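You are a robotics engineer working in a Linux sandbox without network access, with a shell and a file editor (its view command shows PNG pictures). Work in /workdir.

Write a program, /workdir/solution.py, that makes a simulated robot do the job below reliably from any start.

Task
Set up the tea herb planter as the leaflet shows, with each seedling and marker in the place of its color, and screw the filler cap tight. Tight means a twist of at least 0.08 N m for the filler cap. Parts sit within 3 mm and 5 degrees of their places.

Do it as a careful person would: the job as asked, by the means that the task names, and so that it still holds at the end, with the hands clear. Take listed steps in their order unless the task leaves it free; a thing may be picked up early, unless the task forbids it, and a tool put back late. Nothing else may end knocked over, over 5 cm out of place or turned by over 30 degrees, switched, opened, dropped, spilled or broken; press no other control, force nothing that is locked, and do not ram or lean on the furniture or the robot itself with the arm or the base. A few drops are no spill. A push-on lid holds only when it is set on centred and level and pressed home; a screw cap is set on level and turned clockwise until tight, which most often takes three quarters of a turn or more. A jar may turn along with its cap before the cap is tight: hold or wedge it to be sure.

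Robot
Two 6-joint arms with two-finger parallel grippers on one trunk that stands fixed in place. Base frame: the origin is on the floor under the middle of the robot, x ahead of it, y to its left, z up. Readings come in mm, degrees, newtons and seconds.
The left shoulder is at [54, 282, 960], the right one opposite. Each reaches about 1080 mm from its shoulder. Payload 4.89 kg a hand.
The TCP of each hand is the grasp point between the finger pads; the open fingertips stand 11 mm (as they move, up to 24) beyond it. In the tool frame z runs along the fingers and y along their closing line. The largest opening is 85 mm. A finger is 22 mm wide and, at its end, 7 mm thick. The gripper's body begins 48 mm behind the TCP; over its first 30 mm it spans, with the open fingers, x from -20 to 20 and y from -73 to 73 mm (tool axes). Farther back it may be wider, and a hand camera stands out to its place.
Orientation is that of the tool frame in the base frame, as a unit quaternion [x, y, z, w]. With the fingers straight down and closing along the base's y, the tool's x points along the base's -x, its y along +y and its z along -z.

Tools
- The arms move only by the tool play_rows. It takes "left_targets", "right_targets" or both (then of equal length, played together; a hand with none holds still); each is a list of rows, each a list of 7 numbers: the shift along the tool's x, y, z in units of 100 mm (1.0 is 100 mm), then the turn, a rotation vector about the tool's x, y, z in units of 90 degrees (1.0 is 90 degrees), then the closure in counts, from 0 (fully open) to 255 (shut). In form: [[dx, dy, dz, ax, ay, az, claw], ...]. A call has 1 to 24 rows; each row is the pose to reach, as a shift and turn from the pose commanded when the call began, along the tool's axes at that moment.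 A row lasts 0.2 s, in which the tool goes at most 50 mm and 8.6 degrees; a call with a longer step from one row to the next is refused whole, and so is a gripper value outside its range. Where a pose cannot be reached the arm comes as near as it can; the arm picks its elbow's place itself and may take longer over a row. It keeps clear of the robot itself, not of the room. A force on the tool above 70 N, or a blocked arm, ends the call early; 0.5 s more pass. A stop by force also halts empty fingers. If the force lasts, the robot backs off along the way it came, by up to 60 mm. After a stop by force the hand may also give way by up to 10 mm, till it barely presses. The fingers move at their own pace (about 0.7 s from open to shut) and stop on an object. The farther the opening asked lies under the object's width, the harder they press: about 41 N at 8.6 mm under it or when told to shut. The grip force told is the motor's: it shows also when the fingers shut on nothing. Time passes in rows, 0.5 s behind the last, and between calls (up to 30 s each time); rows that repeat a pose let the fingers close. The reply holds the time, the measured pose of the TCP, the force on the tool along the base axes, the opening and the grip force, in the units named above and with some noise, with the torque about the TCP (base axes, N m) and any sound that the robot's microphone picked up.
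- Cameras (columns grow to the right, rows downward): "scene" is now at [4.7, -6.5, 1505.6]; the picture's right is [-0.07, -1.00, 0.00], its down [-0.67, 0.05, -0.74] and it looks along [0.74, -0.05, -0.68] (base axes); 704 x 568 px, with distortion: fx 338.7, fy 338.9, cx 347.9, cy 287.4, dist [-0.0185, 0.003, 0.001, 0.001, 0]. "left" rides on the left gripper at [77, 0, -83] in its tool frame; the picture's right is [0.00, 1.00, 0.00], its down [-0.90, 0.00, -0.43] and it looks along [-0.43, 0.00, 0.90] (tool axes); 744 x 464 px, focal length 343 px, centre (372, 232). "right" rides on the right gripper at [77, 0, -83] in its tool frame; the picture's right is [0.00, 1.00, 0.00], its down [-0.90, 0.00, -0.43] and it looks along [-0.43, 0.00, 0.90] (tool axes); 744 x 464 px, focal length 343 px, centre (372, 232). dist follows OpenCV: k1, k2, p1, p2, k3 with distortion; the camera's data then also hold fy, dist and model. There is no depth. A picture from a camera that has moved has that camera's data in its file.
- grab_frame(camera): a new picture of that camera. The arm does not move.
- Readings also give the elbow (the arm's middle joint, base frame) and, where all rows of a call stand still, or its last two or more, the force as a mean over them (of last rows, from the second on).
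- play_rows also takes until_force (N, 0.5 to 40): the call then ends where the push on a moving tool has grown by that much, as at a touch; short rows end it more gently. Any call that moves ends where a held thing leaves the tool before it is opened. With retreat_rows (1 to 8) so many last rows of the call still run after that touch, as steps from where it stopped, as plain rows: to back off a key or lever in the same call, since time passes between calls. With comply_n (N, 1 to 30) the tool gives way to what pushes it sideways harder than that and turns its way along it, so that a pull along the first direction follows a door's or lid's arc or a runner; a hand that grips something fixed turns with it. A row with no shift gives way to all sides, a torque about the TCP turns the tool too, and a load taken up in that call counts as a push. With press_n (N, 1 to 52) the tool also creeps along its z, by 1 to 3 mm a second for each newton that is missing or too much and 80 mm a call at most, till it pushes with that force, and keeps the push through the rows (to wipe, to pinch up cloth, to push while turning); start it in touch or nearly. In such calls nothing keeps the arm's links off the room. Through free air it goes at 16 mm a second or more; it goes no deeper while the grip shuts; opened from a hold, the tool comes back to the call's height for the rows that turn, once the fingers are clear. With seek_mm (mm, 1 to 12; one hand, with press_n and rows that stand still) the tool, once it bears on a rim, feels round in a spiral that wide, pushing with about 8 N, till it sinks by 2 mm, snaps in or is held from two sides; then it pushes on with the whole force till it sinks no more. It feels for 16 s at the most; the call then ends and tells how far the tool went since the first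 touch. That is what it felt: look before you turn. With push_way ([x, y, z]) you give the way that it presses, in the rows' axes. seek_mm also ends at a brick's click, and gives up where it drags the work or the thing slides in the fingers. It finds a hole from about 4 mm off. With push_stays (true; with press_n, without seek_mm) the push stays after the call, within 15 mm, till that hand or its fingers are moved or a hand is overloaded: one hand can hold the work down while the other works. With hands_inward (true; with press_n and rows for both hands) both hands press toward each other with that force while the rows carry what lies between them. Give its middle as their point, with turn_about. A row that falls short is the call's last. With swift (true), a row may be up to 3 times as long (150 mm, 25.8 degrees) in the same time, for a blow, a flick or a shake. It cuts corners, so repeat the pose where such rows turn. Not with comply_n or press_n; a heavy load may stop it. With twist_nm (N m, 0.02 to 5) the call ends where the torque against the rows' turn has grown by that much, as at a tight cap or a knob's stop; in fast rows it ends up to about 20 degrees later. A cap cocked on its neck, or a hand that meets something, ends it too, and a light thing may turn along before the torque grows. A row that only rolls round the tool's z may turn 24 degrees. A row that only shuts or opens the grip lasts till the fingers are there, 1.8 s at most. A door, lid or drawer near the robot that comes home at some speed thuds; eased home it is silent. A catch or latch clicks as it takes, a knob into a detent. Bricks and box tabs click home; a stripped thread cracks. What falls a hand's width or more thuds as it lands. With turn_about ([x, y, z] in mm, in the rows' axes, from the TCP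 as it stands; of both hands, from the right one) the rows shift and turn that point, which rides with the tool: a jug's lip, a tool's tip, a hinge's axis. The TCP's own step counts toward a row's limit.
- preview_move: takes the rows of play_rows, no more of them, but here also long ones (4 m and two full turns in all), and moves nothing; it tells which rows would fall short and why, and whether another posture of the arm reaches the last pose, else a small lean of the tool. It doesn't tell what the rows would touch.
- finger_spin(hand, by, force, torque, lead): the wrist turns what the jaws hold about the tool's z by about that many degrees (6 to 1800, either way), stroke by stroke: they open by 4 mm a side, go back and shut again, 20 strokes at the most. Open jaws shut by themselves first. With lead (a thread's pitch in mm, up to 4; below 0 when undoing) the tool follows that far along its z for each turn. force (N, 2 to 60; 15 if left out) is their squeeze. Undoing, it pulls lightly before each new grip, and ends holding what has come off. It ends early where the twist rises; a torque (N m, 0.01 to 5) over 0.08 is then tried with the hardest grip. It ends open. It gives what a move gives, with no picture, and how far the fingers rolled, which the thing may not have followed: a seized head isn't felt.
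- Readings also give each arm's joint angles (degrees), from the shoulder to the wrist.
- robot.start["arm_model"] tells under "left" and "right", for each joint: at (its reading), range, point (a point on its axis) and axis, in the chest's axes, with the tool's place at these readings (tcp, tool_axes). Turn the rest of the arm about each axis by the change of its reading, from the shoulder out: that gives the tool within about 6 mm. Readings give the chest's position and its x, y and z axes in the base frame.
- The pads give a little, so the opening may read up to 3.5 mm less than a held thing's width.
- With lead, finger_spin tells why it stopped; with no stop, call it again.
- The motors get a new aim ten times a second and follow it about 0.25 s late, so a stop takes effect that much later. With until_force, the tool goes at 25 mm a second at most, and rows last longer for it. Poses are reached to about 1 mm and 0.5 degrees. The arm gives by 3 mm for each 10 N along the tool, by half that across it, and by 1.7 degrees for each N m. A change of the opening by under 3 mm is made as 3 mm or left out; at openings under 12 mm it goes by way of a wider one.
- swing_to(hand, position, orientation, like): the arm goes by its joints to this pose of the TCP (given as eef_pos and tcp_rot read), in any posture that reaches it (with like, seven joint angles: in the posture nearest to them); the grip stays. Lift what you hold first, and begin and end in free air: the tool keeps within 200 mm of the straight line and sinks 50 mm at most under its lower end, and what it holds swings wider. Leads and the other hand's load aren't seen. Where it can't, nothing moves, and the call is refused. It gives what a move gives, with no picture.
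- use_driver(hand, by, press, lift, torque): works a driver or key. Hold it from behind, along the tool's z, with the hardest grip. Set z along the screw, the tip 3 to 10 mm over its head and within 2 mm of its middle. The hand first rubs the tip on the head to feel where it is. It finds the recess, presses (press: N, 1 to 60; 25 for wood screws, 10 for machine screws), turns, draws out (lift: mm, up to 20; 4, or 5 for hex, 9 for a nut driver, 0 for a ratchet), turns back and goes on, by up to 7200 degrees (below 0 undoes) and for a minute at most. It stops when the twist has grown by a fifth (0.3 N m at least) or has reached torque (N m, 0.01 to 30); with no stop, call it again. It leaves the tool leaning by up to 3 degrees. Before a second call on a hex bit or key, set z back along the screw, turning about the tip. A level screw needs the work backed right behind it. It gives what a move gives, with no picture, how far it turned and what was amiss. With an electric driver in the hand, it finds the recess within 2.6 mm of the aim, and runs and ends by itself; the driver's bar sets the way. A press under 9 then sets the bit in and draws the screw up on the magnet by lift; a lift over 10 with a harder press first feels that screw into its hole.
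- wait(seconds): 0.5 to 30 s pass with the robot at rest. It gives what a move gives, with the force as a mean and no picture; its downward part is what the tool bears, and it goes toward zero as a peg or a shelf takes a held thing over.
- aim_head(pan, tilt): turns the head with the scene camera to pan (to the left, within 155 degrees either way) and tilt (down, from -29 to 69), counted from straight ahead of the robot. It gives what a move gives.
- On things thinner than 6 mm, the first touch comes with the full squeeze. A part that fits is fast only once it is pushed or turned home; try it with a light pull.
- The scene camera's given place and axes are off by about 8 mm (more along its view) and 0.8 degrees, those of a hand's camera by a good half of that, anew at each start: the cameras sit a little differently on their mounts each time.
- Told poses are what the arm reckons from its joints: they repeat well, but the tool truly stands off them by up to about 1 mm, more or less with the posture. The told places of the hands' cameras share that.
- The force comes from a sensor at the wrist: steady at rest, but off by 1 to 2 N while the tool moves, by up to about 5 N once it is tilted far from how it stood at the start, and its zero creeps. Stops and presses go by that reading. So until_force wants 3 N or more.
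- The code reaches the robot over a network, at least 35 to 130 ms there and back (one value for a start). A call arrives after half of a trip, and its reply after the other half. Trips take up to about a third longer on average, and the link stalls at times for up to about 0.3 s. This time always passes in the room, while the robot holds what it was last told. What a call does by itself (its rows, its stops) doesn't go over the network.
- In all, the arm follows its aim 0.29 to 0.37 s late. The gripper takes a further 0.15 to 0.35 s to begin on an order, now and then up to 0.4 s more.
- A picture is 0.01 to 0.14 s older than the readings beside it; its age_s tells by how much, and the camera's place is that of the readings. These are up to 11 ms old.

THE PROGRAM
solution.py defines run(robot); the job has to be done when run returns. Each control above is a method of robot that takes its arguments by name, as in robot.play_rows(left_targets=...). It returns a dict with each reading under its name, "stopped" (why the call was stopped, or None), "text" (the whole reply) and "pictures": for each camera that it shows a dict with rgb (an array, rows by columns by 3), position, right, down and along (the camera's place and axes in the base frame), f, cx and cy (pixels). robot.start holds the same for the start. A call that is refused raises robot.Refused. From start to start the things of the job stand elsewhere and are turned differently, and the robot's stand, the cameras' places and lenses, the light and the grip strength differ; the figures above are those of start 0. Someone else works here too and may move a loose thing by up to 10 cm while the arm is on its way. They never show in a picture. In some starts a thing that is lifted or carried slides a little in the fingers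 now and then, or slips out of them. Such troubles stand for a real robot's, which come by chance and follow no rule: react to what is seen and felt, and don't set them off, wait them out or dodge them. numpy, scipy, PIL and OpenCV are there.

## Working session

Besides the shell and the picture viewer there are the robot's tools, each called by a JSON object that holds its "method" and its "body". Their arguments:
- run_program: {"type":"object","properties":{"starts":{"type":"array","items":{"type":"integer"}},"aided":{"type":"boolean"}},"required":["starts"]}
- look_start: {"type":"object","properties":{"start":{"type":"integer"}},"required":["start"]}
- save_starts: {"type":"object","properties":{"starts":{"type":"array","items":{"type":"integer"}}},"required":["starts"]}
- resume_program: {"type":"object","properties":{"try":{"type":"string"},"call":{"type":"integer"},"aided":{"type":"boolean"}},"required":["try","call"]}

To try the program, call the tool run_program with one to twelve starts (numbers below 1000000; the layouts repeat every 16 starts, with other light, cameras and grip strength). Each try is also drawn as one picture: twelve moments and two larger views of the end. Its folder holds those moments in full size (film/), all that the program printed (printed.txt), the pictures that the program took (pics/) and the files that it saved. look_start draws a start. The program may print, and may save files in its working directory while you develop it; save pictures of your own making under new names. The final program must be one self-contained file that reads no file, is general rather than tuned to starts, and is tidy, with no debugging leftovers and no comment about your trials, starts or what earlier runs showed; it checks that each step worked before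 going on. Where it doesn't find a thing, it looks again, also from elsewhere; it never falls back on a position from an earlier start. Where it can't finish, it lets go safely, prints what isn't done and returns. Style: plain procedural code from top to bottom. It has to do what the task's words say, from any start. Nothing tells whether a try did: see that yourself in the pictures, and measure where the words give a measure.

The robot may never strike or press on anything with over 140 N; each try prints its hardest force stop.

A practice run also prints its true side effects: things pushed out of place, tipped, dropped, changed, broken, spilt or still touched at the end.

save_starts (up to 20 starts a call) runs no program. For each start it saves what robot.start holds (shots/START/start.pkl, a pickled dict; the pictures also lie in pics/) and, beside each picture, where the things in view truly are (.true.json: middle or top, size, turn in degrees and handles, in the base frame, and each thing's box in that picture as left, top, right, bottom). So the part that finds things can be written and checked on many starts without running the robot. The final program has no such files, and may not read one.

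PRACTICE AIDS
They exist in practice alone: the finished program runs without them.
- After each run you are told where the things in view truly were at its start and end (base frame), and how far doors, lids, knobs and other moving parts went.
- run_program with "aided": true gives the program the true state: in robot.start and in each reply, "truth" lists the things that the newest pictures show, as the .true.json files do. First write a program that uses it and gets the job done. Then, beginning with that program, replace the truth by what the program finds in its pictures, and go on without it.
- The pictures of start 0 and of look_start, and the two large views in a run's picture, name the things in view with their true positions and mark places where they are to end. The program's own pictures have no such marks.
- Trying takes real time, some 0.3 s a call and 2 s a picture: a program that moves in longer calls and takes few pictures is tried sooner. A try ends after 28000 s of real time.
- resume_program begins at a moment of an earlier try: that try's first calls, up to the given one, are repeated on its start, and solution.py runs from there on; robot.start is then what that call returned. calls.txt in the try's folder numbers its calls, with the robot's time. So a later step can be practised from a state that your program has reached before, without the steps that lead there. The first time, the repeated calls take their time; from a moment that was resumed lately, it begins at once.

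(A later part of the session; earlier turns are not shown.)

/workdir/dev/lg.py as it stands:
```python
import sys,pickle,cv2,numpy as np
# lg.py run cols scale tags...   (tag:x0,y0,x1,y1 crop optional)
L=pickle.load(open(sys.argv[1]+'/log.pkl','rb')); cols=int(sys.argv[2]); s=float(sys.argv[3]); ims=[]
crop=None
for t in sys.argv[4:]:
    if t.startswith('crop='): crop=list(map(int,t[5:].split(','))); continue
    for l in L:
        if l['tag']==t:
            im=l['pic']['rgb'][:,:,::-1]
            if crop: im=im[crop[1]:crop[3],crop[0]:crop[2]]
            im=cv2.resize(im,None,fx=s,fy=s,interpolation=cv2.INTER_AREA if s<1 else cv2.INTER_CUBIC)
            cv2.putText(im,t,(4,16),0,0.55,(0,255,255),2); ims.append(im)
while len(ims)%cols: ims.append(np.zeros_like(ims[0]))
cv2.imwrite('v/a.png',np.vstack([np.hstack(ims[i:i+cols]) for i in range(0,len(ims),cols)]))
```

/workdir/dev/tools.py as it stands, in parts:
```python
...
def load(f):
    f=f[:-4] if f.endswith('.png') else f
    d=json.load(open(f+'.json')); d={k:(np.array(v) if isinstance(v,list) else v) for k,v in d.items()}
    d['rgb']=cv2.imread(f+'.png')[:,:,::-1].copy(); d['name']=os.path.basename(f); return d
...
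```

View /workdir/v/a.png

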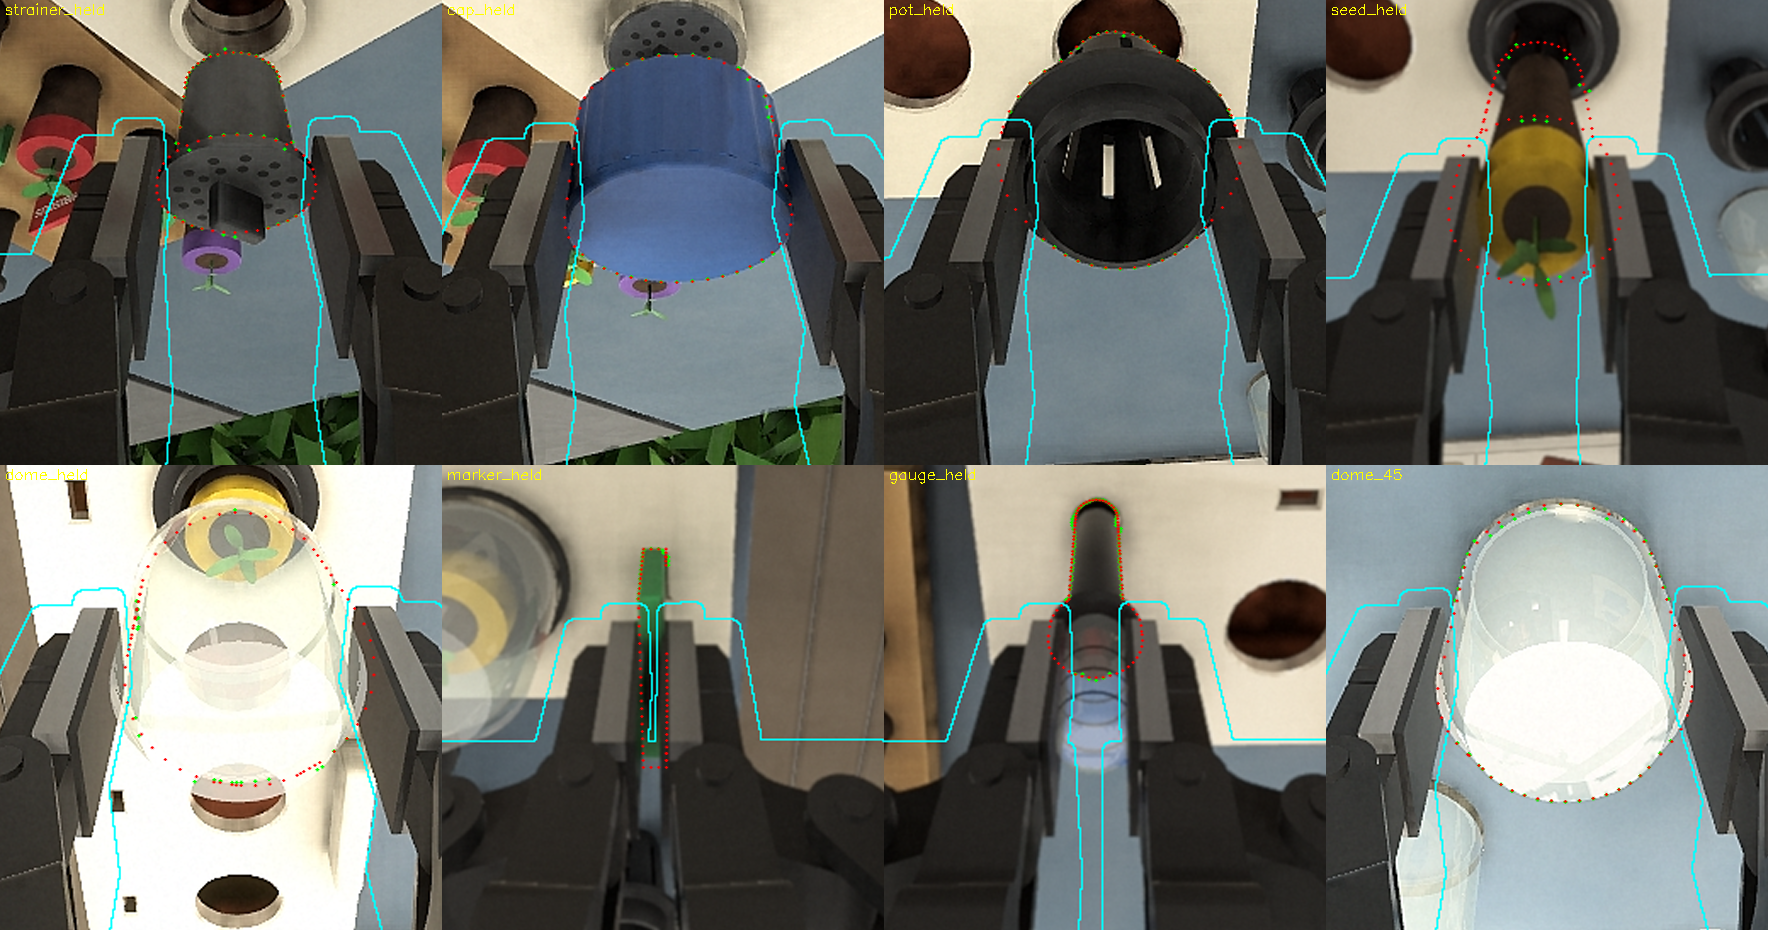

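```bash
cd /workdir; python3 - <<'E'
import pickle
s=pickle.load(open('shots/0/start.pkl','rb'))
print([k for k in s])
for h in ('left','right'): print(s['arm_model'][h])
E
sed -n '/^def run/,$p' runs/006_start0/solution.py | cut -c1-200 | head -40; grep -i -A3 "spin\|twist" runs/006_start0/printed.txt | cut -c1-400 | head -20
```

```text
['stopped', 'text', 'clock', 'left_eef_pos', 'left_tcp_rot', 'left_contact_force', 'left_wrist_torque', 'left_grip_width', 'left_grip_force', 'left_joint angles', 'left_elbow', 'right_eef_pos', 'right_tcp_rot', 'right_contact_force', 'right_wrist_torque', 'right_grip_width', 'right_grip_force', 'right_joint angles', 'right_elbow', 'chest position', 'chest axes', 'head pan, tilt', 'pictures', 'arm_model']
{'at': [2.31, 11.16, 0.0, 84.41, 95.59, 90.03, 2.31], 'range': [[-170.0, 170.0], [-95.0, 112.0], [0.0, 0.0], [2.0, 164.0], [-66.0, 273.0], [-170.0, 170.0], [-175.0, 175.0]], 'point': [[60.0, 420.0, 0.0], [54.4, 282.1, 0.0], [54.4, 282.1, 0.0], [141.9, 409.7, 417.0], [531.8, 394.0, 378.9], [526.6, 267.1, 378.9], [626.6, 263.1, 279.0]], 'axis': [[0.0, 0.0, -1.0], [0.0403, 0.9992, 0.0], [0.0, 0.0, 0.0], [0.0403, 0.9992, 0.0], [-0.0403, -0.9992, 0.0], [0.9992, -0.0403, 0.0005], [-0.0005, -0.0005, 1.0]], 'slides': [False, False, False, False, False, False, False], 'tcp': [626.7, 263.1, 136.9], 'tool_axes': [[-1.0, -0.0001, -0.0005], [-0.0001, 1.0, 0.0005], [0.0005, 0.0005, -1.0]]}
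{'at': [8.12, 6.49, 0.0, 93.73, 100.21, 90.0, 8.13], 'range': [[-170.0, 170.0], [-95.0, 112.0], [0.0, 0.0], [2.0, 164.0], [-66.0, 273.0], [-170.0, 170.0], [-175.0, 175.0]], 'point': [[60.0, -420.0, 0.0], [40.5, -283.4, 0.0], [40.5, -283.4, 0.0], [106.6, -406.3, 422.3], [488.5, -351.8, 352.8], [470.5, -226.1, 352.8], [569.5, -212.0, 252.8]], 'axis': [[0.0, 0.0, 1.0], [-0.1412, 0.99, 0.0], [0.0, 0.0, 0.0], [-0.1412, 0.99, 0.0], [0.1412, -0.99, 0.0], [-0.99, -0.1412, 0.0], [0.0, 0.0, -1.0]], 'slides': [False, False, False, False, False, False, False], 'tcp': [569.5, -212.0, 110.7], 'tool_axes': [[-1.0, 0.0002, 0.0], [0.0002, 1.0, 0.0], [0.0, 0.0, -1.0]]}
def run(robot):
    init(robot)
    D = np.array([733, -66, 820.])
    go('right', [650, -480, 1020], down(0))
    h = 'left'
    for name, xy, zt, w0, w, w1, ztouch in (('strainer', (765, 356), 765, 50, 33, 30, 0), ('cap', (923, 391), 753, 62, 46, 43, 0)):
        R = down(0, 20)
        go(h, at([*xy, 860], R, w), R, W(w0)); snap(h, name + '_above')
        go(h, at([*xy, zt], R, w), step=20)
        grip(h, W(w1)); up(h, 130)
        R = down(-40, 20)
        top = D + [24, -138, 12]
        go(h, at(top + [0, 0, zt - 740 + 25], R, w), R); snap(h, name + '_held')
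        go(h, at(top + [0, 0, zt - 740 + 3], R, w))
        r = lower(h, 36); print(name, 'bottom at', r[h + '_eef_pos'][2] - at([0, 0, 0], R, w)[2] - (zt - 740))
        grip(h, W(w0)); up(h, 40); snap(h, name + '_placed')
    go(h, [700, 300, 1000], down())
    h = 'right'
    go(h, [*top[:2], 950], down(0), W(62)); snap(h, 'cap_right')
    go(h, at(D + [24, -138, 18], down(), 46), step=20)
    r = robot.finger_spin(hand=h, by=720, force=20, torque=0.25, lead=3); print(r['text'])
    S[h]['p'] = np.array(r[h + '_eef_pos']); S[h]['R'] = Rot.from_quat(r[h + '_tcp_rot']); S[h]['claw'] = W(62)
    up(h, 70); snap(h, 'cap_done')
    go(h, [650, -480, 1020], down(0))
    h = 'left'
    go(h, [720, 181, 880], down(0), W(62)); snap(h, 'pot_above')
    go(h, at([720, 181, 784], down(), 41), step=20)
    grip(h, W(38.5)); up(h, 130)
    go(h, at(D + [8, 137, 44 + 25], down(), 41)); snap(h, 'pot_held')
    go(h, at(D + [8, 137, 20], down(), 41), step=15)
    r = lower(h, 22); print('pot bottom at', r[h + '_eef_pos'][2] - tipz(41) - 44)
    grip(h, W(52)); up(h, 60); snap(h, 'pot_placed')
    go(h, [700, 400, 1000], down())
    h = 'right'
    go(h, [728, -319, 900], down(-5), W(50))
    go(h, at([728, -319, 796], down(), 27), step=20)
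    for w in (26, 23):
        grip(h, W(w)); snap(h, f'seed_{w}')
    r = up(h, 140); print(brief(r, h))
    go(h, at(D + [8, 137, 13 + 51 + 25], down(), 27), down(0)); snap(h, 'seed_held')
```

```bash
cd /workdir; python3 dev/lg.py runs/005_start0 2 1.2 deck_above deck_seated seedling_side90 gauge_side90 marker_side0 marker_side90
```

```text
(no output)
```

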